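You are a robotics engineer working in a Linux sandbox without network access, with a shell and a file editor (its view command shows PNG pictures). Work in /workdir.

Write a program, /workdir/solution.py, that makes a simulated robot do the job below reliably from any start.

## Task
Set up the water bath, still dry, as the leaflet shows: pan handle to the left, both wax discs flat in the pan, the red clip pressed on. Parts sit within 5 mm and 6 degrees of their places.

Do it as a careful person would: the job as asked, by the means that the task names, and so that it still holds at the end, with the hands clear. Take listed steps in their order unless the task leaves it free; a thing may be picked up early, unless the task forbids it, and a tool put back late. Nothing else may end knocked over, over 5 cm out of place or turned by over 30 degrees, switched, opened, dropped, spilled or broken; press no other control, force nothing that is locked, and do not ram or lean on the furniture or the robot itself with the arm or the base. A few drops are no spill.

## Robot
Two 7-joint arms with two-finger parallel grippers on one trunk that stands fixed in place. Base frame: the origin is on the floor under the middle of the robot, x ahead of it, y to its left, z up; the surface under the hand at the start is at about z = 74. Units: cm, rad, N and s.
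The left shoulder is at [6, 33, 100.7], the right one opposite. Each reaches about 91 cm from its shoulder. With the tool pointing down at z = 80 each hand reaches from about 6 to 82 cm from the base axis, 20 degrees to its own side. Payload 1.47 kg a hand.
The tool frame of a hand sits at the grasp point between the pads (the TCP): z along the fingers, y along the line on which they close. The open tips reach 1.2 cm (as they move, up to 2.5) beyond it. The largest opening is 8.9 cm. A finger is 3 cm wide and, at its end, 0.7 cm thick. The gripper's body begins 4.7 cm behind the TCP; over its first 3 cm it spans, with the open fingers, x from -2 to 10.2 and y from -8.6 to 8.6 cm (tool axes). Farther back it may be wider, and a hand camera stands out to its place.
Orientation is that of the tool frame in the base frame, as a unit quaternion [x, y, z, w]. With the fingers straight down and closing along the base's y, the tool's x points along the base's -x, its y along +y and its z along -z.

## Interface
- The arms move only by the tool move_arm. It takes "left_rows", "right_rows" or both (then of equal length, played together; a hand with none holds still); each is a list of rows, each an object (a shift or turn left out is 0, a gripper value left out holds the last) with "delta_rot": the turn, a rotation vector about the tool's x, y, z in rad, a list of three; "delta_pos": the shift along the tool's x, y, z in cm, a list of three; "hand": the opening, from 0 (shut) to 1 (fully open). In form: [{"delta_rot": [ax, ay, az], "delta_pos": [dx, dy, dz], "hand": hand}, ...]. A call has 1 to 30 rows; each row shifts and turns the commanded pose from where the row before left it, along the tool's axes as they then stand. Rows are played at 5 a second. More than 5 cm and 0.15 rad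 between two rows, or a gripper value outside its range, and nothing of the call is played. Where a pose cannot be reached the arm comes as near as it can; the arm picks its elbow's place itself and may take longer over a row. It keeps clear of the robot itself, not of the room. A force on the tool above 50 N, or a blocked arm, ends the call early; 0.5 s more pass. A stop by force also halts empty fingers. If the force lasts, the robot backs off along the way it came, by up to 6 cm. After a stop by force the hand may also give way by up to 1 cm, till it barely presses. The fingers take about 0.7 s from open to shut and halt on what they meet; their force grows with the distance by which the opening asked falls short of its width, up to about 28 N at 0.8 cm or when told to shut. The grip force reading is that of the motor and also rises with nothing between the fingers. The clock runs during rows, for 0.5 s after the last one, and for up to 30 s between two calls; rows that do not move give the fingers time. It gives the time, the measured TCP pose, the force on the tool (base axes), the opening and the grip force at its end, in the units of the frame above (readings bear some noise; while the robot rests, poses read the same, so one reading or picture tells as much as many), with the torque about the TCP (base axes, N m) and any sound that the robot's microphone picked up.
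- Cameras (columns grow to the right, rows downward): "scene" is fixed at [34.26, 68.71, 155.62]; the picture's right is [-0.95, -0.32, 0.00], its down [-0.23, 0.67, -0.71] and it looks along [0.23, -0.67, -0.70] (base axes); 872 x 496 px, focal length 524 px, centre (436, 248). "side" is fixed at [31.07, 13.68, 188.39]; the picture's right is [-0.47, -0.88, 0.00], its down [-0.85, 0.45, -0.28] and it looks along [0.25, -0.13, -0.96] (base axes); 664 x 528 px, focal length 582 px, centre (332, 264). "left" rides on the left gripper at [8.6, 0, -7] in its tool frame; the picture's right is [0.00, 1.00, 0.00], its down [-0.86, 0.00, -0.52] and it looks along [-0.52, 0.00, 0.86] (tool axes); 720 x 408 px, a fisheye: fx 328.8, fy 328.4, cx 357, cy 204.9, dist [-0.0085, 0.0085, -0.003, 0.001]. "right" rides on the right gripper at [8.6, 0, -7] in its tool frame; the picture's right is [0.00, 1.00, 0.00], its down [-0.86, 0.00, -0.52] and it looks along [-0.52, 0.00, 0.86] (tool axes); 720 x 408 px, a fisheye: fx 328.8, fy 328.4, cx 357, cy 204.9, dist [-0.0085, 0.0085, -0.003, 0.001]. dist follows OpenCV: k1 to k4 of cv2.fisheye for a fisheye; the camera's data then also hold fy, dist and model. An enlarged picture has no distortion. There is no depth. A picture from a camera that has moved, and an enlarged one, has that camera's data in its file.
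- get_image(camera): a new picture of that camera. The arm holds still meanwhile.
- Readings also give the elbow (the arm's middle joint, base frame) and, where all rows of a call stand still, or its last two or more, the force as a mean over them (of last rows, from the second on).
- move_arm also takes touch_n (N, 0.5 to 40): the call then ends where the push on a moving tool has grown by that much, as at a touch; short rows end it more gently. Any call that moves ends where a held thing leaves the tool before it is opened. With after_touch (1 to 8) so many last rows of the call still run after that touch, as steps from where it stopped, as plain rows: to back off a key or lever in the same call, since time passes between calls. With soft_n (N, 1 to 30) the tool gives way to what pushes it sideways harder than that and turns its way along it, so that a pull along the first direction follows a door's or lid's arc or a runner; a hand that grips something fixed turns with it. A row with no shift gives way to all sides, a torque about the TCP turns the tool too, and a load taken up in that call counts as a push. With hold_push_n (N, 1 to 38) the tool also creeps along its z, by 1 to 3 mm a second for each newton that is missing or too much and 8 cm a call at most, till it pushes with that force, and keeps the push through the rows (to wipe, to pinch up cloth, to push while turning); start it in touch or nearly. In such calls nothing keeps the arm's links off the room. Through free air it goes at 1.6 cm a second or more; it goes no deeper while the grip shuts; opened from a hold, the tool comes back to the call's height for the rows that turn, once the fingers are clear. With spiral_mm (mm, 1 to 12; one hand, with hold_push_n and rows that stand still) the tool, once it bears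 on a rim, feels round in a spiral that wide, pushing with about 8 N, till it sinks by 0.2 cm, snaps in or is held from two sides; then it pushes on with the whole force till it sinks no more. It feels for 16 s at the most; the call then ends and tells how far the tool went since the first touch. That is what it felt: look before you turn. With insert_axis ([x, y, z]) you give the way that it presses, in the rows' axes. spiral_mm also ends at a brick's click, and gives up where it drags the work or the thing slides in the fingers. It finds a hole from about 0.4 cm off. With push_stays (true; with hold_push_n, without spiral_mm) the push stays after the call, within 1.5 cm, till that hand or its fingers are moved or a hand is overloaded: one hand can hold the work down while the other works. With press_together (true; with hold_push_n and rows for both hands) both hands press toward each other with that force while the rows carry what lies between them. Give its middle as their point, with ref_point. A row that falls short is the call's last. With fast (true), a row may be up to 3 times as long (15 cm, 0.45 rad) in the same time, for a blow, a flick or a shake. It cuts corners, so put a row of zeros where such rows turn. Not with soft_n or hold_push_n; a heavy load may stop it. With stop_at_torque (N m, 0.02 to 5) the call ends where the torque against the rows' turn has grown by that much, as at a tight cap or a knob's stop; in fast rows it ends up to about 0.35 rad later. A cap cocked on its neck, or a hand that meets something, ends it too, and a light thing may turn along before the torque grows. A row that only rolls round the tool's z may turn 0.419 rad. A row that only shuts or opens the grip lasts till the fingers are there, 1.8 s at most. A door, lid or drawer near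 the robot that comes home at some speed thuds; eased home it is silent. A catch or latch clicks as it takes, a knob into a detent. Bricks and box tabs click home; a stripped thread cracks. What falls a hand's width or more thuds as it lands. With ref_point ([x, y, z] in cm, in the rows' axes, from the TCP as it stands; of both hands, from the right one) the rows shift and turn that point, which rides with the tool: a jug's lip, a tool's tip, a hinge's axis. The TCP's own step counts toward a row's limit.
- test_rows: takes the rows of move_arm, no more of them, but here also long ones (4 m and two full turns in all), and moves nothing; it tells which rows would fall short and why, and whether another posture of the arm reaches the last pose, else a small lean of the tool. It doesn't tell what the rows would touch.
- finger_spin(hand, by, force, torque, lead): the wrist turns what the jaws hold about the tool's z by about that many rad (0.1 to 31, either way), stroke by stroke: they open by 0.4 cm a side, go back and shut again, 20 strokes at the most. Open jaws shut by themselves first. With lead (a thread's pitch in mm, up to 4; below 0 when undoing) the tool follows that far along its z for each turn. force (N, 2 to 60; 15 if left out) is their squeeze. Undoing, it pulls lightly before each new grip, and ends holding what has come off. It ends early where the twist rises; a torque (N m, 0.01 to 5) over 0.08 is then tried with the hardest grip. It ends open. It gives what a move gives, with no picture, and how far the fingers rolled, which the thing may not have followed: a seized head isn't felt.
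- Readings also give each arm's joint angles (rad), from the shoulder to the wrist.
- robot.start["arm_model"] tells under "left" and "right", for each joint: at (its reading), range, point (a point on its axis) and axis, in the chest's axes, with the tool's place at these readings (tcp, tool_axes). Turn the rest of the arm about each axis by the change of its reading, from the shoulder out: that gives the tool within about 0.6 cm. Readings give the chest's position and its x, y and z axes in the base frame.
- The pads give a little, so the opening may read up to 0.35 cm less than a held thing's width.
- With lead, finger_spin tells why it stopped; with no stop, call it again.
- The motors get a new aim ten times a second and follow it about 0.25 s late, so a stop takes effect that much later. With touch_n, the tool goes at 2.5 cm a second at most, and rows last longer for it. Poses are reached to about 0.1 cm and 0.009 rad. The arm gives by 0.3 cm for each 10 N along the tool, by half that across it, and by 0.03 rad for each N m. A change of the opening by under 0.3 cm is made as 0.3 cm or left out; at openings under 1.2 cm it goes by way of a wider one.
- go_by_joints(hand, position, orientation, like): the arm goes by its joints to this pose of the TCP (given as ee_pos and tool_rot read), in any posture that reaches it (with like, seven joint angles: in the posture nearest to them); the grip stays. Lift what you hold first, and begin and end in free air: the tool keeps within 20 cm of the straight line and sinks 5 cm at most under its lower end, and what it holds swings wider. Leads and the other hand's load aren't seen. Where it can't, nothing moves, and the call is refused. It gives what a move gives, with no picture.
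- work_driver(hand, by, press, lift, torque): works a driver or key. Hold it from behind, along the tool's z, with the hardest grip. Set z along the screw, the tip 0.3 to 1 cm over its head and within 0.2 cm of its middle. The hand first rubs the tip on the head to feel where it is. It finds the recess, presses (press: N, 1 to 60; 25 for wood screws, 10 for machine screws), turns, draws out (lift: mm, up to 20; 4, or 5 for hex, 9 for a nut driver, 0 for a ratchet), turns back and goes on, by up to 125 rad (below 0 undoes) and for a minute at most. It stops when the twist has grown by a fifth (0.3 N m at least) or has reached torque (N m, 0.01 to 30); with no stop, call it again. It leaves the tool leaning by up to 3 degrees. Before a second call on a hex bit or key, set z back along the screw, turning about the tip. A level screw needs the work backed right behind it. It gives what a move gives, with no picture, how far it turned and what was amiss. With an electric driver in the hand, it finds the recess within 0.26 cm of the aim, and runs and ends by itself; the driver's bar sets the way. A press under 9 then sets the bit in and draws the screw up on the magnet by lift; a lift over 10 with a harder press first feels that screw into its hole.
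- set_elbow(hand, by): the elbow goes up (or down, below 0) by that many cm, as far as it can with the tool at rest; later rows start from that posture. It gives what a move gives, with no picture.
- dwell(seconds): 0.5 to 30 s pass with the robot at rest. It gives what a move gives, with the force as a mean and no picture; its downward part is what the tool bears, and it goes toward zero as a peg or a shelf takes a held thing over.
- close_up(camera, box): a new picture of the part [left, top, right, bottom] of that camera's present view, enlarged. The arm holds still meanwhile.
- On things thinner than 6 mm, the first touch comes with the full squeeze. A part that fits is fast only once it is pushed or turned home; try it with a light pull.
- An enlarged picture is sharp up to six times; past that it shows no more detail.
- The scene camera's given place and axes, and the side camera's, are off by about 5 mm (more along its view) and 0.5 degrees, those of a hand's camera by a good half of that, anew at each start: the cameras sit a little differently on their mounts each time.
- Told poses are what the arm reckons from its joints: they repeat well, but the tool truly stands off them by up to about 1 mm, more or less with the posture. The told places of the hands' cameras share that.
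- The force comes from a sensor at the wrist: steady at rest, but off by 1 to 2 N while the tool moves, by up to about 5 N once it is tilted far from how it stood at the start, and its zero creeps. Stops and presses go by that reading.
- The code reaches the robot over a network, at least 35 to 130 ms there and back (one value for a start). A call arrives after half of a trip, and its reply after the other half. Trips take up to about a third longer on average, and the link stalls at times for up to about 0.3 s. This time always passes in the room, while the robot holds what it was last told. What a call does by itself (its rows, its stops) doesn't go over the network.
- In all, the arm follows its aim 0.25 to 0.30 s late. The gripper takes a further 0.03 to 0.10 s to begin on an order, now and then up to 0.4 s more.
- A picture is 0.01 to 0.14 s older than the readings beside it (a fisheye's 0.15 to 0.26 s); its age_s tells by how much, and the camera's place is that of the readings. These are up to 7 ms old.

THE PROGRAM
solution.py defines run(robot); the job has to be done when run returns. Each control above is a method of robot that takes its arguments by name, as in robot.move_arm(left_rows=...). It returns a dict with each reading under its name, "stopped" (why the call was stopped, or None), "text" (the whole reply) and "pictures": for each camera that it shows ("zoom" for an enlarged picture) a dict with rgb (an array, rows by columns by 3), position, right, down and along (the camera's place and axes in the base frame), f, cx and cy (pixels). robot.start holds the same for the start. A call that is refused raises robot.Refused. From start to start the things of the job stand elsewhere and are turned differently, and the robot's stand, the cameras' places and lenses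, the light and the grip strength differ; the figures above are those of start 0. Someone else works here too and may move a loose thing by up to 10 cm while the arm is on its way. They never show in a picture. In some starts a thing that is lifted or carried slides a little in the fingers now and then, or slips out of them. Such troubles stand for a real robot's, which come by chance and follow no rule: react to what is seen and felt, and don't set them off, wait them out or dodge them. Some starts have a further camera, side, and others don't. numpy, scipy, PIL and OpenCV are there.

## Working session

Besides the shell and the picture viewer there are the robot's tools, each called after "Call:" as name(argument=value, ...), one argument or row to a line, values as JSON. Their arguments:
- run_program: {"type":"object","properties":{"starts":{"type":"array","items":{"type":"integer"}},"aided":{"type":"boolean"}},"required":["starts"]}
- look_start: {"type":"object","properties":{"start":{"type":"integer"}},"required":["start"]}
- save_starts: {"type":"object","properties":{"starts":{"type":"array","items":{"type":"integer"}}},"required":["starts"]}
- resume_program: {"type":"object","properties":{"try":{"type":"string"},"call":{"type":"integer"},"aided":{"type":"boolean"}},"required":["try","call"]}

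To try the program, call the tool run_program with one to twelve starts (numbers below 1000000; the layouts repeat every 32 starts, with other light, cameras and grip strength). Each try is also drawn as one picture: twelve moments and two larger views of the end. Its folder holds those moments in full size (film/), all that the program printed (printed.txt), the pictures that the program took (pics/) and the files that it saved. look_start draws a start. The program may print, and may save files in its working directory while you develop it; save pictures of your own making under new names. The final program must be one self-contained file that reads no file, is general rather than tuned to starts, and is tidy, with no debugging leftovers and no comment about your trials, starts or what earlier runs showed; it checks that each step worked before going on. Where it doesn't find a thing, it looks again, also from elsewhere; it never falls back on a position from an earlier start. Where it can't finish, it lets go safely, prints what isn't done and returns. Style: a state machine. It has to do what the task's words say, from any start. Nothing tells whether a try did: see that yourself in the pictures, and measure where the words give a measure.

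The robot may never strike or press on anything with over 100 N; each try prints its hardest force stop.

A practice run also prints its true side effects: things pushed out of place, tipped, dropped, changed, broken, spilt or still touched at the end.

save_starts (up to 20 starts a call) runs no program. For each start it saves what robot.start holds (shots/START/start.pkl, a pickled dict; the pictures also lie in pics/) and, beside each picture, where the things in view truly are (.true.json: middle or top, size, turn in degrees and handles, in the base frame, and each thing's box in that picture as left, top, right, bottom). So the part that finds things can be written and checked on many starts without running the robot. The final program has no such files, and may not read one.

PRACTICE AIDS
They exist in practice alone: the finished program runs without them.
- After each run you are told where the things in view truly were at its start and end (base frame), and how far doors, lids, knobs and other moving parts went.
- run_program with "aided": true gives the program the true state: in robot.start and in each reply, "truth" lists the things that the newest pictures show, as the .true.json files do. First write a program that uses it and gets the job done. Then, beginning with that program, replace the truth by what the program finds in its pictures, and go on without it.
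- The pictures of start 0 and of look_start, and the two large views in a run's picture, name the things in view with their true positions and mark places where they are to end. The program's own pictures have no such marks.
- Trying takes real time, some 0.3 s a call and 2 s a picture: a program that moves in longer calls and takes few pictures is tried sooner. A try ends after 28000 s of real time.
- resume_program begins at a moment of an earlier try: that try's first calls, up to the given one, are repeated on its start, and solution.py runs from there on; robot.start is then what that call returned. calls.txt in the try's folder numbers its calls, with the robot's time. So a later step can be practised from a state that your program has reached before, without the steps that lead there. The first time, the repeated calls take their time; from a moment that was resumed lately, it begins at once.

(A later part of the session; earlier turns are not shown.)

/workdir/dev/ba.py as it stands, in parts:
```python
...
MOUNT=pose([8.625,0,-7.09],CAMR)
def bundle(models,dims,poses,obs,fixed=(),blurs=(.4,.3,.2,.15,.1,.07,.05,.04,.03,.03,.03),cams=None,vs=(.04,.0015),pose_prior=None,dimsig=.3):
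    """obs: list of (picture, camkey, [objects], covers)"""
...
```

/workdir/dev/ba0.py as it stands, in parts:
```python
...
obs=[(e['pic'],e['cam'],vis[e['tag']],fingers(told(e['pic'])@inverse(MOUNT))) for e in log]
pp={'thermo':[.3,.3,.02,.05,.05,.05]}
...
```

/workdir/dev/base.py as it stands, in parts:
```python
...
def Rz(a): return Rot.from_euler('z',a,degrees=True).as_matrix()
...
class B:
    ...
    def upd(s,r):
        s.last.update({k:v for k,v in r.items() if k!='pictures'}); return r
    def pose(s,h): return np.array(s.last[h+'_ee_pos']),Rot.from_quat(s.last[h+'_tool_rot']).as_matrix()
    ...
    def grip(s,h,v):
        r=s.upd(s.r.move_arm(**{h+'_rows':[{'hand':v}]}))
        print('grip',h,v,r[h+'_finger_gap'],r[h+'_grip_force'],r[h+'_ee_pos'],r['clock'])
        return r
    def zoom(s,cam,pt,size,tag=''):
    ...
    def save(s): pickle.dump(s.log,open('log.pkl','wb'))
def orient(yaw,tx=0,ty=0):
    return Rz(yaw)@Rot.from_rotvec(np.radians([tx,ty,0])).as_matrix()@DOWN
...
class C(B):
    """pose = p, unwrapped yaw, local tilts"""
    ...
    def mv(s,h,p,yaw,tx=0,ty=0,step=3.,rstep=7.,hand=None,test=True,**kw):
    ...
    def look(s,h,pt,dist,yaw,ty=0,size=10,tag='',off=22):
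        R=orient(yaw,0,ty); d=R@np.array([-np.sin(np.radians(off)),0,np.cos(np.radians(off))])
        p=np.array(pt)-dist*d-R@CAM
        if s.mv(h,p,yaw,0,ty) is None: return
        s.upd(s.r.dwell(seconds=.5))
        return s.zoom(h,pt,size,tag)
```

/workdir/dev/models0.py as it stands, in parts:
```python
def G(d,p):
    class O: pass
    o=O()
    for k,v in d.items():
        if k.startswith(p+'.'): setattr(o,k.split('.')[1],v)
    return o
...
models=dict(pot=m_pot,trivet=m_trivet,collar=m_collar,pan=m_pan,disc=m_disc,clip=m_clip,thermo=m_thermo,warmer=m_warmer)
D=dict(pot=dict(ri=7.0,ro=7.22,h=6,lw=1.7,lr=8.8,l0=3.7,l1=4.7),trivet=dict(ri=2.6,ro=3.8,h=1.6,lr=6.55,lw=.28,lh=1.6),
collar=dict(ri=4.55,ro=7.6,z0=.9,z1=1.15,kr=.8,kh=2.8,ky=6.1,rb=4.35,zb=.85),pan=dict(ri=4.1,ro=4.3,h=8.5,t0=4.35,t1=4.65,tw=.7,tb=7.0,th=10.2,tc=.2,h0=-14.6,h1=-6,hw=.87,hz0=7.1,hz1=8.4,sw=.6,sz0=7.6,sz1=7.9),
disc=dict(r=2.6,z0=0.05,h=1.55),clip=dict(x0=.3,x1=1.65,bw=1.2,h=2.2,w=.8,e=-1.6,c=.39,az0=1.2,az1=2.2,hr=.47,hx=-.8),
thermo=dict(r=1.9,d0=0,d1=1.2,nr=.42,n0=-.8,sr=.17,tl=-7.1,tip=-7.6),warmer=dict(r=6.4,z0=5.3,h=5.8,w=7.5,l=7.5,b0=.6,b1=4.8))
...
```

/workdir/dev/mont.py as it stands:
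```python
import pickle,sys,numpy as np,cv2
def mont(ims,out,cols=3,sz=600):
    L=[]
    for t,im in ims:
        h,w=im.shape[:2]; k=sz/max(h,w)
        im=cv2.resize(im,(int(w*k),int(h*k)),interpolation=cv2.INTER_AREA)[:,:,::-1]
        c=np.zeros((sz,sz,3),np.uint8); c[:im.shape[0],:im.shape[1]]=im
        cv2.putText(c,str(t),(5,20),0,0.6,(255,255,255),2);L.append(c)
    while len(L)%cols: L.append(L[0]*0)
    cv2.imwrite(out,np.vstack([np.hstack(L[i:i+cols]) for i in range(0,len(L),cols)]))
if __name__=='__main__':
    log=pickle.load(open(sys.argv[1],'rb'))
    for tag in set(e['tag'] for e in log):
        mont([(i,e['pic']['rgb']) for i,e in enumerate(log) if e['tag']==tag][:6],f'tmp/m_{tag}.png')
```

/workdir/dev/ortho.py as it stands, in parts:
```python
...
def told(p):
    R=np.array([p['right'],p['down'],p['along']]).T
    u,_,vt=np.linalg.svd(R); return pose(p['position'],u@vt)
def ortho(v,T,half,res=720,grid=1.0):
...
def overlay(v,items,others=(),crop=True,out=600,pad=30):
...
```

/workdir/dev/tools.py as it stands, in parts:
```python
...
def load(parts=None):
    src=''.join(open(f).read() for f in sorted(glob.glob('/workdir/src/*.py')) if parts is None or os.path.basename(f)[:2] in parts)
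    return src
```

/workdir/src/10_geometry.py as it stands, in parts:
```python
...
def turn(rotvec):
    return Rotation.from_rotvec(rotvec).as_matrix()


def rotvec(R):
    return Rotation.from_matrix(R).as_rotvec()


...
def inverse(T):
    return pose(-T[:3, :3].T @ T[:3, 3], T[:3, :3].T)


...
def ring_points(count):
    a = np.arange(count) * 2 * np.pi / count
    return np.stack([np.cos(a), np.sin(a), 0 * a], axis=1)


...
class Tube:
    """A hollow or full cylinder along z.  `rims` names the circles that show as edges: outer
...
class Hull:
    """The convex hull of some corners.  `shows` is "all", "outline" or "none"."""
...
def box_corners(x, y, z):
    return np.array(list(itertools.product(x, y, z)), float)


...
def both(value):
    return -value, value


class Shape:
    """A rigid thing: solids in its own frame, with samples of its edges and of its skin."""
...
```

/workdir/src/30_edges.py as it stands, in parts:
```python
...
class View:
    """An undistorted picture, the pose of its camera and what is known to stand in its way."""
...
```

View /workdir/tmp/m_grip.png

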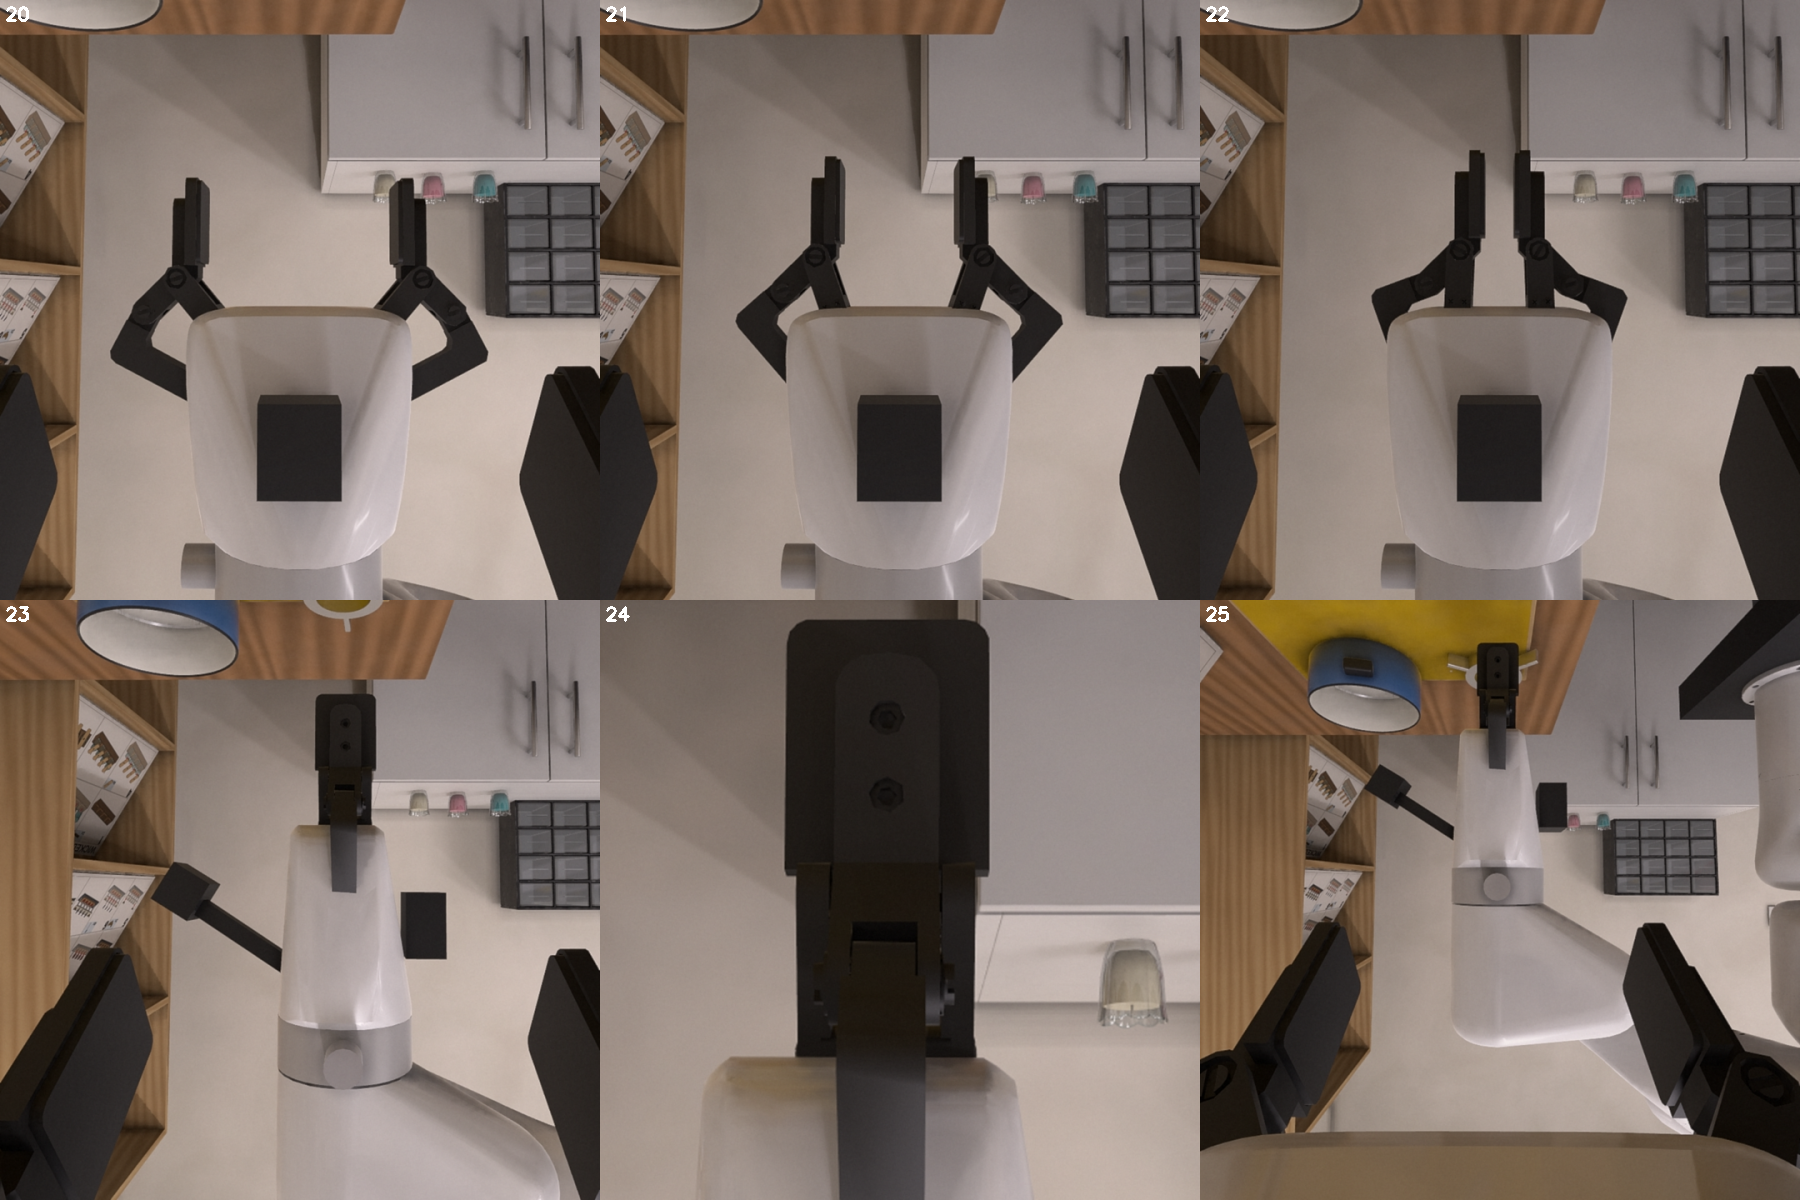

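```bash
cd /workdir; cat > dev/t1.py <<'EOF'
from ba import *
log=pickle.load(open('runs/005_start0/log.pkl','rb'))
dims,poses,cams,vd,_=pickle.load(open('tmp/ba0.pkl','rb'))
def V(i):
    e=log[i]; s=cams[e['cam']]; return View(e['pic'],told(e['pic'])@pose(s[:3],turn(s[3:])))
def tool(i,h): s=log[i]['state']; return pose(s[h+'_ee_pos'],Rotation.from_quat(s[h+'_tool_rot']).as_matrix())
YZ=lambda x,z=-4:pose([x,0,z],np.array([[0,0,1],[1,0,0],[0,1,0.]]))
XZ=lambda y,z=-8:pose([0,y,z],np.array([[1,0,0],[0,0,-1],[0,1,0.]]))
L=[(i,ortho(V(i),tool(i,'left')@YZ(-.6),9.5)) for i in(20,21,22)]+[(23,ortho(V(23),tool(23,'left')@XZ(0),13))]
L+=[(32,np.clip(log[32]['pic']['rgb']*1.8,0,255).astype(np.uint8)),(27,log[28]['pic']['rgb'])]
mont(L,'tmp/a.png')
for i in range(0,20,2):
    e=log[i];d=inverse(tool(i,e['cam']))@told(e['pic']); print(e['tag'],d[:3,3],rotvec(MOUNT[:3,:3].T@d[:3,:3])/DEG,e['pic']['f'])
log=pickle.load(open('runs/004_start0/log.pkl','rb'))
for i in range(0,60,4):
    e=log[i];d=inverse(tool(i,e['cam']))@told(e['pic']); print(e['tag'],d[:3,3],rotvec(MOUNT[:3,:3].T@d[:3,:3])/DEG,vd[i])
EOF
python3 dev/t1.py
```

```text
fingleft [ 8.68  -0.044 -7.064] [-0.036  0.092 -0.054] 486.5
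fingleft [ 8.684 -0.054 -7.064] [-0.036  0.086 -0.056] 486.5
fingleft [ 8.68  -0.044 -7.064] [-0.036  0.089 -0.054] 486.5
fingleft [ 8.68  -0.044 -7.064] [-0.036  0.089 -0.054] 486.5
fingleft [ 8.68  -0.044 -7.064] [-0.036  0.092 -0.054] 486.5
fingright [ 8.628 -0.077 -7.079] [-0.047  0.069  0.015] 488.2
fingright [ 8.628 -0.077 -7.079] [-0.047  0.069  0.015] 486.5
fingright [ 8.628 -0.077 -7.079] [-0.047  0.069  0.015] 486.5
fingright [ 8.628 -0.077 -7.079] [-0.047  0.064  0.012] 486.5
fingright [ 8.628 -0.077 -7.079] [-0.047  0.069  0.015] 486.5
clip [ 8.63 -0.06 -7.09] [-0.003  0.022  0.018] [-0.006 -0.006  0.026  0.     0.     0.   ]
clip [ 8.584 -0.037 -7.077] [0.034 0.051 0.024] [-0.004  0.002  0.01   0.    -0.    -0.   ]
warmer [ 8.532  0.018 -7.089] [ 0.136  0.045 -0.008] [-0.014  0.003 -0.026 -0.    -0.    -0.   ]
clip [ 8.682  0.024 -7.104] [ 0.019  0.033 -0.076] [-0.    -0.01   0.006  0.    -0.     0.001]
clip [ 8.56  -0.028 -7.108] [ 0.091  0.051 -0.028] [ 0.008 -0.002  0.005  0.     0.     0.   ]
clip [ 8.608 -0.076 -7.092] [ 0.014  0.036 -0.048] [ 0.014 -0.017  0.005  0.     0.    -0.   ]
collar [ 8.625 -0.059 -7.08 ] [-0.038  0.007  0.02 ] [ 0.006  0.008  0.014 -0.     0.    -0.   ]
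pan [ 8.582  0.062 -7.063] [-0.002 -0.02   0.053] [ 0.002  0.001 -0.019 -0.001 -0.    -0.   ]
tab [ 8.638  0.058 -7.089] [-0.048 -0.051 -0.026] [ 0.002  0.012  0.012 -0.     0.    -0.   ]
collar [ 8.69   0.03  -7.058] [ 0.027 -0.04  -0.024] [-0.007 -0.005 -0.01   0.    -0.    -0.   ]
pan [ 8.533  0.008 -7.071] [ 0.031  0.05  -0.048] [ 0.002 -0.007  0.007 -0.     0.    -0.001]
disc [ 8.641 -0.025 -7.074] [-0.038  0.024  0.047] [-0.002 -0.004  0.016  0.    -0.    -0.   ]
pot [ 8.632  0.054 -7.055] [ 0.033  0.027 -0.043] [-0.004  0.026 -0.009 -0.001  0.    -0.   ]
trivet [ 8.586  0.014 -7.075] [ 0.028  0.027 -0.115] [-0.007 -0.012 -0.021  0.    -0.    -0.   ]
warmer [ 8.6   -0.006 -7.064] [-0.043  0.008 -0.019] [-0.004  0.014  0.021 -0.001  0.     0.   ]
```

View /workdir/tmp/a.png

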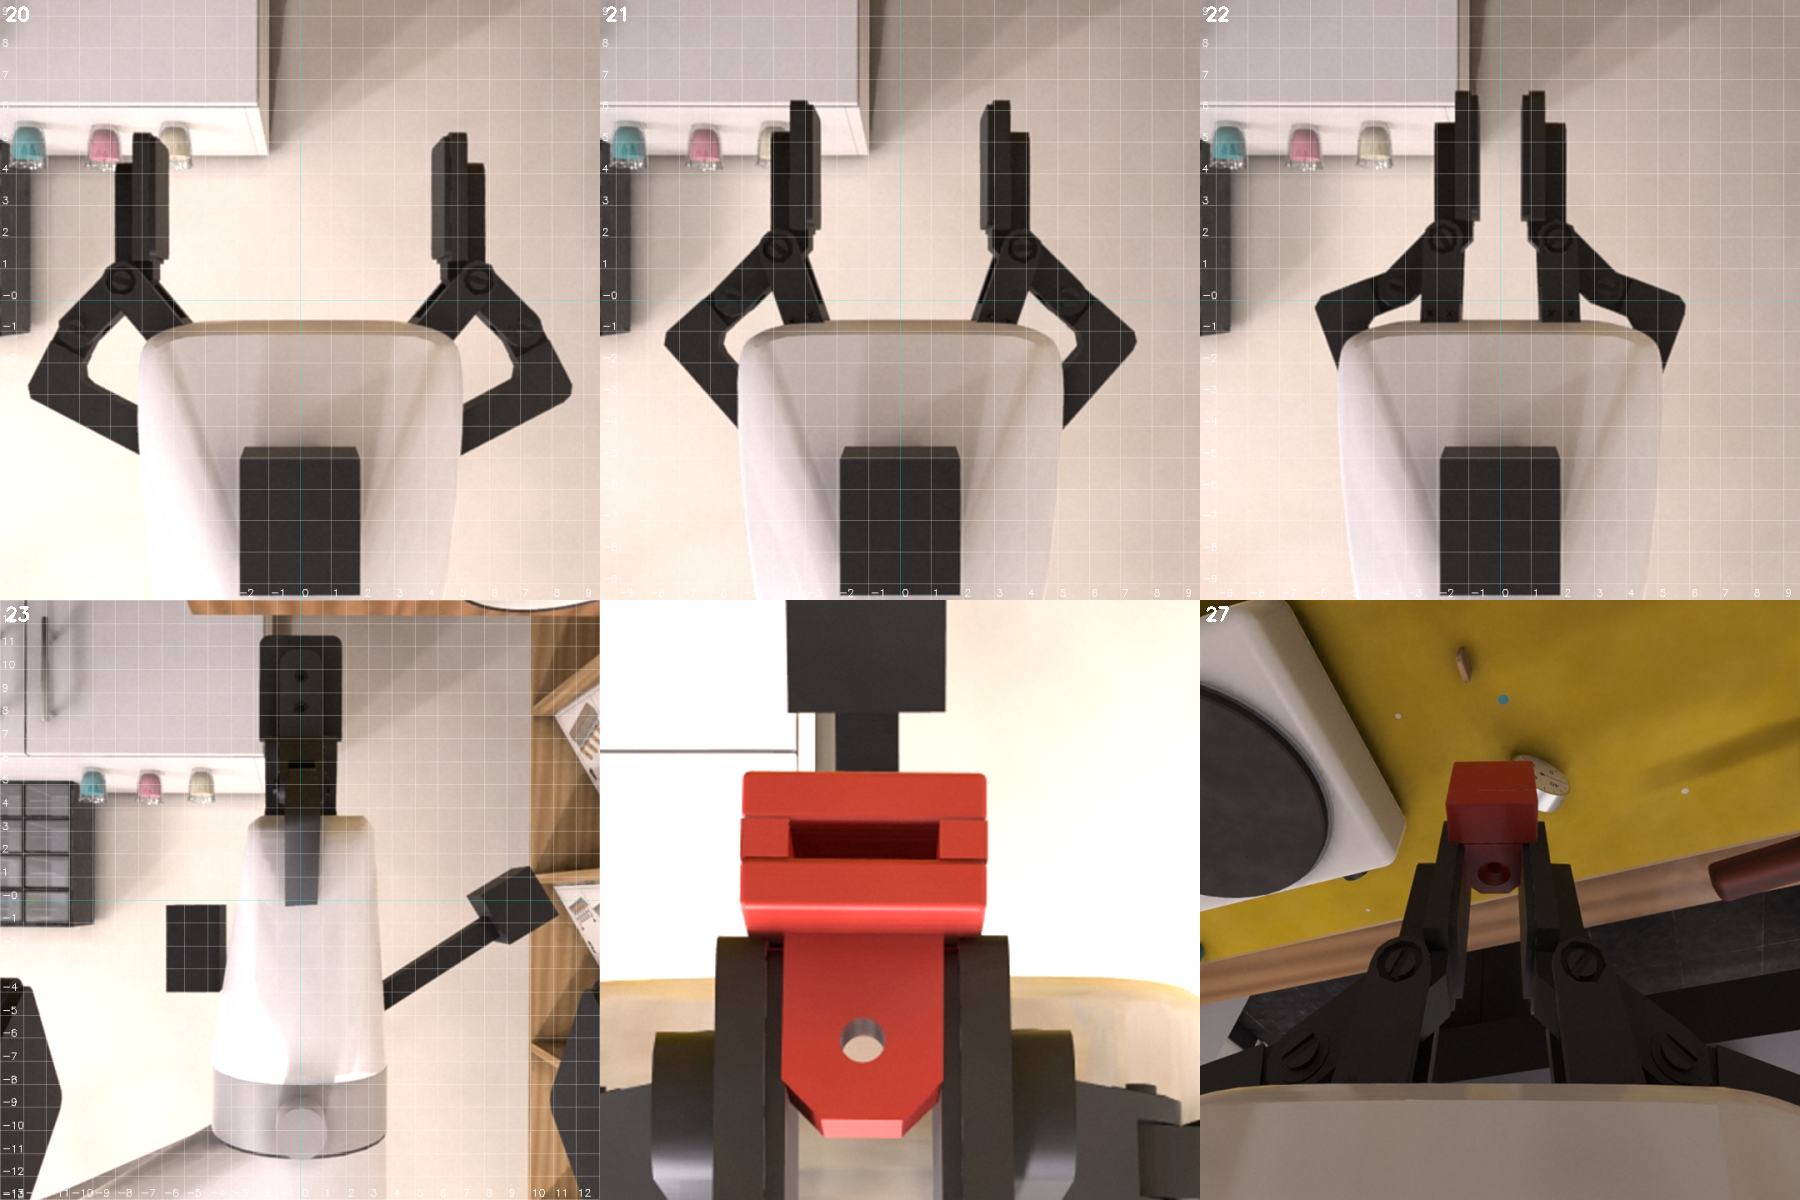

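```bash
cd /workdir; cat >> dev/models0.py <<'EOF'
def m_pan(d):
    g=G(d,'pan')
    c=np.vstack([box_corners((g.t0,g.t1),both(g.tw),(g.tb,g.th-g.tc)),box_corners((g.t0,g.t1),both(g.tw-g.tc),(g.th,))])
    return Shape([Tube(g.ri,g.ro,8.2,g.h,rims='ot it',sides=False),Tube(4.1,g.rw,.3,8.2,rims=''),Tube(0,4.0,0,.2,rims='',sides=False),Hull(c),box((g.h0,g.h1),both(g.hw),(g.hz0,g.hz1),'outline',bevel=.25),box((-6,-4.2),both(g.sw),(g.sz0,g.sz1))],.25,marks=[Tube(g.fr,5,g.fz,1,rims='ib',sides=False)])
def m_fing(gap):
  def f(d):
    g=G(d,'fing'); y=gap/2; s=(y-.9)/5.5; c=np.sqrt(1-s*s); z=-9.09+5.5*c; tip=z+g.L
    S=[]
    for k in(1,-1):
        o=[(g.w,tip-g.len),(g.w,tip-g.c),(g.w-g.c*.3,tip-g.c*.3),(g.w-g.c,tip)]; o=o+[(-a,b) for a,b in o]
        S.append(Hull([(a,k*(y+t),b) for a,b in o for t in(g.p,g.t)],'outline'))
        S.append(box(both(g.pw),(k*(y+g.p0),k*(y+g.p)),(tip-g.pl,tip-g.pt),'outline'))
        o=[(g.bw,tip-4.2)]+[(g.bw*np.cos(a),tip-g.bz-g.bw*(1-np.sin(a))) for a in np.radians([0,30,60,90])]; o=o+[(-a,b) for a,b in o]
        S.append(Hull([(a,k*(y+t),b) for a,b in o for t in(g.t,g.bt)],'outline'))
        r=ring_points(12)[:,:2]*g.kr
        S.append(Hull([(x,k*(cy+a),cz+b) for x in both(g.kw) for cy,cz in((y+g.ky,z+g.kz),(2,-7.59)) for a,b in r],'outline'))
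        S.append(Hull([(x,k*(cy+a),cz+b) for x in both(.9) for cy,cz in((y+1.2,z+1.6),(y+2.7,z)) for a,b in r*1.15],'none'))
    return Shape(S,.15)
  return f
models.update(pan=m_pan)
D['pan'].update(ri=4.22,ro=4.48,t0=4.49,t1=4.79,rw=4.3,fr=4.05,h0=-14.47,h1=-5.85)
D['pot'].update(ri=6.95,ro=7.2,rw=7.1,b=5.9)
D['collar'].update(ri=4.58,z0=.8,z1=1.05,zb=.75)
D['fing']=dict(L=6.12,w=1.6,len=4.1,c=.3,p=.15,t=.68,pw=1.5,p0=0,pl=4,pt=.1,bw=.8,bz=.6,bt=1.35,kr=.6,kw=1.4,ky=1.1,kz=1.5)
dims={f'{k}.{n}':v for k,dd in D.items() for n,v in dd.items()}
EOF
cat > dev/ba1.py <<'EOF'
exec(open('/workdir/dev/ba0.py').read().split("views,shapes")[0])
views,shapes,cams,vd=bundle(models,dims,poses,obs,fixed=list(dims),blurs=(.4,.3,.2,.15,.1,.07,.05),pose_prior=pp)
log2=pickle.load(open('runs/005_start0/log.pkl','rb')); n0=len(obs)
for i in range(20):
    e=log2[i]; k=f'fing{i//2}'; gap=e['state'][e['cam']+'_finger_gap']
    if gap==0: continue
    T=pose([0,0,1000.+100*(i//2)]); pic=dict(e['pic']); C=T@MOUNT; pic.update(position=C[:3,3],right=C[:3,0],down=C[:3,1],along=C[:3,2])
    models[k]=m_fing(gap); poses[k]=T; pp[k]=[.003]*3+[.0003]*3; obs.append((pic,e['cam'],[k],[]))
fx=['thermo.d0','clip.x1','warmer.z0','pot.h','pan.th','clip.h','trivet.h','thermo.tip','thermo.tl','thermo.nr']
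views,shapes,cams,vd=bundle(models,dims,poses,obs,cams=cams,blurs=(.06,.05,.04,.04,.03,.03,.03,.02,.02,.02,.015,.015),fixed=fx,pose_prior=pp,dimsig=.1,vs=(.015,.0005))
pickle.dump((dims,poses,cams,vd,[v.camera for v in views]),open('tmp/ba1.pkl','wb'))
mont([(i,overlay(views[n0+i],[(shapes[k],poses[k]) for k in obs[n0+i][2]],out=900)) for i in (0,15)],'tmp/a.png',cols=2,sz=900)
EOF
time python3 dev/ba1.py | tail -26
```

```text
clip [ 62.522 -22.709  75.297] -17.64 0.02 score 0.77
warmer [62.973 -7.024 75.309] -89.96 0.04 score 0.77
thermo [ 56.439 -23.006  77.206] -174.79 90.26 score 0.74
left [ 0.286 -0.093 -0.225] [0.213 0.166 0.076] sd [0.045 0.034 0.016] [0.078 0.117 0.126]
right [ 0.177 -0.17  -0.39 ] [ 0.072 -0.077 -0.139] sd [0.021 0.018 0.014] [0.038 0.054 0.063]
duv [ 0. -0.] view rms [0.009 0.014 0.018] [0.025 0.015 0.023]
pot.ri=6.896(0.007) pot.ro=7.154(0.007) pot.b=5.983(0.015) pot.rw=7.042(0.019) pot.lw=1.541(0.016) pot.lr=8.720(0.016) pot.l0=3.802(0.052) pot.l1=5.172(0.033) trivet.ri=2.573(0.004) trivet.ro=3.790(0.004) trivet.lr=6.498(0.010) trivet.lw=0.269(0.003) trivet.lh=1.549(0.010) collar.ri=4.577(0.005) collar.ro=7.605(0.005) collar.z0=0.986(0.030) collar.z1=1.040(0.024) collar.kr=0.776(0.005) collar.kh=2.719(0.028) collar.ky=6.400(0.008) collar.rb=4.390(0.009) collar.zb=0.754(0.031) pan.ri=4.232(0.003) pan.ro=4.486(0.003) pan.h=8.406(0.009) pan.t0=4.488(0.006) pan.t1=4.783(0.007) pan.tw=0.676(0.004) pan.tb=7.860(0.048) pan.tc=0.182(0.015) pan.h0=-14.448(0.016) pan.h1=-5.829(0.019) pan.hw=0.870(0.009) pan.hz0=7.143(0.027) pan.hz1=8.511(0.023) pan.sw=0.590(0.014) pan.sz0=7.890(0.049) pan.sz1=7.983(0.033) pan.fr=3.932(0.021) pan.fz=0.273(0.058) pan.rw=4.207(0.006) disc.r=2.583(0.004) disc.z0=0.238(0.030) disc.h=1.546(0.028) clip.x0=0.274(0.003) clip.bw=1.181(0.002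) clip.w=0.803(0.002) clip.e=-1.630(0.004) clip.c=0.402(0.005) clip.az0=1.031(0.007) clip.az1=2.233(0.005) clip.hr=0.471(0.002) clip.hx=-0.828(0.004) thermo.r=1.890(0.003) thermo.d1=1.216(0.005) thermo.n0=-0.800(0.100) thermo.sr=0.137(0.002) warmer.r=6.426(0.010) warmer.h=5.632(0.036) warmer.w=7.463(0.012) warmer.l=7.473(0.012) warmer.b0=0.531(0.086) warmer.b1=4.923(0.038) fing.L=6.049(0.032) fing.w=1.569(0.006) fing.len=3.989(0.029) fing.c=0.369(0.042) fing.p=0.199(0.002) fing.t=0.692(0.003) fing.pw=1.545(0.005) fing.p0=0.009(0.002) fing.pl=3.862(0.030) fing.pt=0.088(0.030) fing.bw=0.732(0.013) fing.bz=0.647(0.030) fing.bt=1.402(0.006) fing.kr=0.604(0.003) fing.kw=1.317(0.011) fing.ky=1.087(0.004) fing.kz=1.473(0.015)
pot [67.863 27.955 75.218] 166.81 0.04 score 0.88
trivet [50.574 27.164 75.374] 93.4 0.03 score 0.83
collar [ 71.086 -41.24   75.291] -77.25 0.06 score 0.86
pan [ 54.087 -45.037  75.323] -82.97 0.07 score 0.69
disc [49.169 10.457 75.308] -0.0 0.02 score 0.88
clip [ 62.517 -22.708  75.317] -17.82 0.05 score 0.7
warmer [63.001 -7.038 75.305] -90.01 0.05 score 0.9
thermo [ 56.43  -22.987  77.26 ] 172.52 90.35 score 0.67
fing0 [  0.     -0.    999.999] -0.0 0.0 score 0.59
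fing1 [  -0.   -0. 1100.] 0.0 0.0 score 0.7
fing2 [  -0.   -0. 1200.] -0.0 0.0 score 0.67
fing3 [  -0.   -0. 1300.] 0.0 0.0 score 0.65
fing5 [   0.001   -0.    1500.   ] 0.0 0.0 score 0.62
fing6 [   0.001   -0.    1600.001] 0.0 0.0 score 0.7
fing7 [   0.001   -0.    1700.   ] 0.0 0.0 score 0.67
fing8 [   0.001   -0.    1800.   ] 0.0 0.0 score 0.69
left [ 0.297 -0.196 -0.081] [-0.004  0.125  0.169] sd [0.01  0.014 0.016] [0.035 0.029 0.032]
right [ 0.179 -0.13  -0.36 ] [ 0.148 -0.081 -0.13 ] sd [0.007 0.01  0.014] [0.021 0.019 0.021]
duv [ 0.001 -0.001] view rms [0.006 0.008 0.005] [0.011 0.008 0.005]
real	0m55.835s
user	0m57.232s
sys	0m0.906s
```

View /workdir/tmp/a.png

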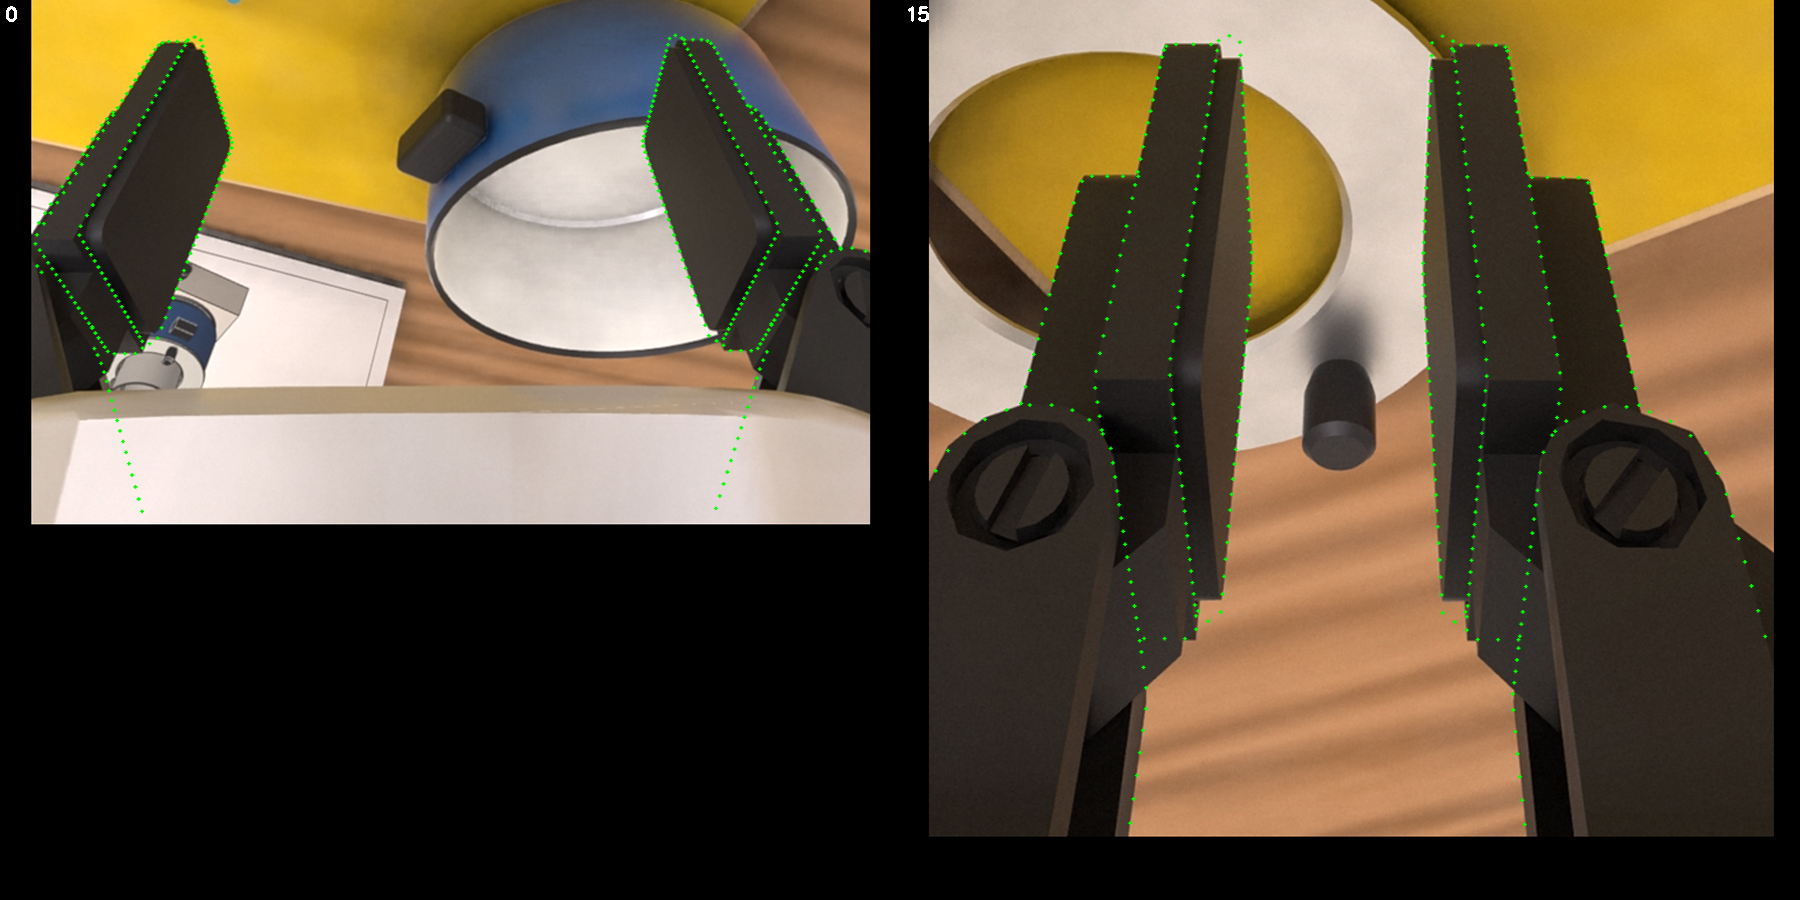

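```bash
cd /workdir; cat dev/base.py > solution.py; cat >> solution.py <<'EOF'
def run(robot):
    b=C(robot)
    robot.go_by_joints(hand='right',position=[45,-35,105],orientation=Rot.from_matrix(orient(-30)).as_quat().tolist(),like=[0,0,0,1.9,0,1.3,-2.5]); b.upd(robot.dwell(seconds=.5)); b.o['right'][0]=-30
    print(b.last['right_joint angles'])
    def weigh(tag):
        r=b.upd(robot.dwell(seconds=1)); print('weigh',tag,r['right_contact_force'],r['right_wrist_torque'],r['right_finger_gap'],r['right_grip_force'])
    c=np.array([54.087,-45.037,0])
    b.mv('right',c+[0,0,90],-97)
    for gap in(5.0,5.3,5.6,5.9):
        b.mv('right',c+[0,0,87],-173,hand=gap/8.9); b.mv('right',c+[0,0,87],-173)
        r=b.mv('right',c+[0,0,80.5],-173,step=.3,touch_n=2)
        print(gap,r['right_ee_pos'],r['right_finger_gap'],r['stopped'])
        b.mv('right',c+[0,0,87],-173)
    b.mv('right',c+[0,0,95],-173,hand=1)
    b.mv('right',[52,-15,97],-90)
    b.look('right',c+[0,0,80],30,-90,-40,13,'x',off=33)
    b.mv('right',[55,-25,100],-77)
    # collar by its near knob, closing radially
    k=np.array([71.086,-41.24,0])+Rz(-77.25)@np.array([0,-6.4,0])
    b.mv('right',k+[0,0,86],-77.25,hand=.4); weigh('empty')
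    b.mv('right',k+[0,0,79.1],-77.25,step=1,touch_n=4); b.grip('right',0)
    b.mv('right',k+[0,0,95],-77.25); weigh('collar')
    p,R=b.pose('right'); b.zoom('right',p+R@np.array([0,5,2]),17,'x')
    b.mv('right',[50,-12,108],-77.25); 
    b.mv('left',[48,30,100],270)
    b.look('left',[56,-11,105],30,270,-70,18,'x',off=31)
    b.look('left',[56,-11,105],30,270,-55,18,'x',off=35)
    b.mv('left',[48,30,105],270)
    b.mv('left',[50,20,108],160)
    b.look('left',[92,3,87],55,20,-15,50,'x',off=35)
    print(b.log[-1]['truth'])
    b.save()
EOF
```

```text
(no output)
```

Call:
run_program(
  starts=[0],
  aided=true,
)

```text
start 0: the program ran to its end; ended at 81 s after 74 calls; force stops 0; side effects: steam collar is still touched; picture: runs/006_start0/film.png
truly, at the start (base frame, cm): enamel pot middle [67.9, 28.0, 78.3], turned 167.0 degrees; trivet middle [50.5, 28.6, 76.1], turned 93.0 degrees; steam collar middle [71.1, -41.2, 76.7], turned -77.0 degrees; melting pan middle [53.5, -40.2, 80.4], turned -83.0 degrees; wax disc middle [49.2, 10.5, 76.1], turned -114.0 degrees; wax disc middle [62.2, 10.4, 76.1], turned 8.0 degrees; dial thermometer middle [54.1, -20.8, 77.2], turned 48.0 degrees; thermometer clip middle [62.6, -22.7, 76.4], turned -18.0 degrees; wax warmer middle [62.4, -7.0, 78.2], turned -90.0 degrees; yellow work board middle [62.0, -7.0, 76.9], turned -90.0 degrees
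truly, at the end (base frame, cm): enamel pot middle [67.9, 28.0, 78.3], turned 167.0 degrees; trivet middle [50.5, 28.6, 76.1], turned 93.0 degrees; steam collar middle [55.9, -9.5, 105.6], turned -67.0 degrees; melting pan middle [53.4, -40.2, 80.4], turned -83.0 degrees; wax disc middle [49.2, 10.5, 76.1], turned -114.0 degrees; wax disc middle [62.2, 10.4, 76.1], turned 8.0 degrees; dial thermometer middle [54.3, -20.5, 77.2], turned 48.0 degrees; thermometer clip middle [62.6, -22.7, 76.4], turned -18.0 degrees; wax warmer middle [62.4, -7.0, 78.2], turned -90.0 degrees; yellow work board middle [62.0, -7.0, 76.9], turned -90.0 degrees
 x left [257, 127, 454, 324] 3.38 times; it has an f, cx and cy of its own {'position': array([ 56.02,  18.92, 104.94]), 'right': array([ 1.    ,  0.0014, -0.0012]), 'down': array([ 0.0012, -0.0598,  0.9982]), 'along': array([ 0.0013, -0.9982, -0.0598]), 'f': 1109.9, 'cx': 365.8, 'cy': 280.5, 'age_s': 0.232} (720, 720, 3)
mv left [ 48.  30. 105.] [270.   0.   0.] err [-0.02  0.03  0.1 ] 0.27 stop None F [-0.1, -0.1, 0.0] q [0.012, -0.197, 0.054, 2.009, 0.007, 1.332, 1.634] gap 8.88 t 76.7
mv left [ 50.  20. 108.] [160.   0.   0.] err [ 0.01 -0.08 -0.11] 0.38 stop None F [0.0, -0.1, -0.1] q [0.209, -0.066, 0.079, 1.794, 0.002, 1.414, -0.068] gap 8.88 t 80.6
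SKIP left [ 62.   -7.9 117.7] [ 20.   0. -15.] left hand would fall short: row 13, 14, 15, 16, 17, 18, 19, 20, 21 (row 13: the arm is stretched; short by 0.7 cm and 0.052 rad; no clear posture reaches the last pose from here; it does with the tool turned by [-0.471, -0.175, -0.14] rad about the base axes)
[{'name': 'enamel pot', 'centre': [67.9, 28.0, 78.3], 'size': [14.5, 17.6, 6.0], 'yaw': 167.0, 'tilt': 0, 'foot_top_z': [75.3, 81.3]}, {'name': 'trivet', 'centre': [50.5, 28.6, 76.1], 'size': [10.4, 11.6, 1.6], 'yaw': 93.0, 'tilt': 0, 'foot_top_z': [75.3, 76.9]}, {'name': 'steam collar', 'centre': [55.9, -9.5, 105.6], 'size': [15.2, 15.2, 2.9], 'yaw': -67.0, 'tilt': 3, 'foot_top_z': [103.7, 107.6]}, {'name': 'melting pan', 'centre': [53.4, -40.2, 80.4], 'size': [19.3, 9.0, 10.2], 'yaw': -83.0, 'tilt': 0, 'foot_top_z': [75.3, 85.5], 'handles': [[52.8, -35.1, 83.1]]}, {'name': 'wax disc', 'centre': [49.2, 10.5, 76.1], 'size': [5.2, 5.2, 1.6], 'yaw': -114.0, 'tilt': 0, 'foot_top_z': [75.3, 76.9]}, {'name': 'wax disc', 'centre': [62.2, 10.4, 76.1], 'size': [5.2, 5.2, 1.6], 'yaw': 8.0, 'tilt': 0, 'foot_top_z': [75.3, 76.9]}, {'name': 'dial thermometer', 'centre': [54.3, -20.5, 77.2], 'size': [3.8, 3.8, 8.8], 'yaw': 48.0, 'tilt': 90, 'foot_top_z': [74.9, 79.4]}, {'name': 'thermometer clip', 'centre': [62.6, -22.7, 76.4], 'size': [3.3, 2.4, 2.2], 'yaw': -18.0, 'tilt': 0, 'foot_top_z': [75.3, 77.5]}, {'name': 'wax warmer', 'centre': [62.4, -7.0, 78.2], 'size': [15.0, 16.2, 5.8], 'yaw': -90.0, 'tilt': 0, 'foot_top_z': [75.3, 81.1]}, {'name': 'yellow work board', 'centre': [62.0, -7.0, 76.9], 'size': [76.0, 32.0, 5.8], 'yaw': -90.0, 'tilt': 0, 'foot_top_z': [74.0, 79.8]}, {'name': 'water bath leaflet', 'centre': [92.2, 2.8, 87.3], 'size': [42.0, 19.3, 26.5], 'yaw': -98.0, 'tilt':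 0, 'foot_top_z': [74.0, 100.5]}]
```

```bash
cd /workdir; d=$(ls -d runs/* | tail -1); echo $d; grep -v '^zoom' $d/printed.txt | grep -v '^mv.*stop None' | cut -c1-200; grep -o "{'name': 'water bath leaflet[^}]*}" $d/printed.txt;  python3 dev/mont.py $d/log.pkl
```

```text
runs/006_start0
[0.232, -0.309, -0.244, 2.107, -0.075, 1.337, -2.602]
mv right [ 54.09 -45.04  80.5 ] [-173.    0.    0.] err [-0.07  0.01  2.66] 0.38 stop stopped in row 15 (right hand): the force on the tool changed by as much as was asked; the commanded pose now lies
5.0 [54.02, -45.03, 83.16] 4.96 stopped in row 15 (right hand): the force on the tool changed by as much as was asked; the commanded pose now lies on the row's line, as far along as the tool got
mv right [ 54.09 -45.04  80.5 ] [-173.    0.    0.] err [0.05 0.04 4.67] 0.56 stop stopped in row 8 (right hand): the force on the tool changed by as much as was asked; the commanded pose now lies on 
5.3 [54.14, -45.0, 85.17] 5.28 stopped in row 8 (right hand): the force on the tool changed by as much as was asked; the commanded pose now lies on the row's line, as far along as the tool got
mv right [ 54.09 -45.04  80.5 ] [-173.    0.    0.] err [ 0.   -0.06  4.7 ] 0.62 stop stopped in row 8 (right hand): the force on the tool changed by as much as was asked; the commanded pose now lies 
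5.6 [54.09, -45.1, 85.2] 5.6 stopped in row 8 (right hand): the force on the tool changed by as much as was asked; the commanded pose now lies on the row's line, as far along as the tool got
mv right [ 54.09 -45.04  80.5 ] [-173.    0.    0.] err [ 0.06 -0.    4.65] 0.28 stop stopped in row 8 (right hand): the force on the tool changed by as much as was asked; the commanded pose now lies 
5.9 [54.15, -45.04, 85.15] 5.88 stopped in row 8 (right hand): the force on the tool changed by as much as was asked; the commanded pose now lies on the row's line, as far along as the tool got
weigh empty [-0.3, -0.2, -0.1] [0.02, -0.05, 0.0] 3.6 0.1
grip right 0 1.6 28.0 [64.89, -42.63, 79.01] 51.3
weigh collar [-0.1, -0.1, -1.2] [-0.02, 0.05, 0.0] 1.84 27.8
SKIP left [ 62.   -7.9 117.7] [ 20.   0. -15.] left hand would fall short: row 13, 14, 15, 16, 17, 18, 19, 20, 21 (row 13: the arm is stretched; short by 0.7 cm and 0.052 rad; no clear posture reaches
[{'name': 'enamel pot', 'centre': [67.9, 28.0, 78.3], 'size': [14.5, 17.6, 6.0], 'yaw': 167.0, 'tilt': 0, 'foot_top_z': [75.3, 81.3]}, {'name': 'trivet', 'centre': [50.5, 28.6, 76.1], 'size': [10.4, 1
{'name': 'water bath leaflet', 'centre': [92.2, 2.8, 87.3], 'size': [42.0, 19.3, 26.5], 'yaw': -98.0, 'tilt': 0, 'foot_top_z': [74.0, 100.5]}
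```

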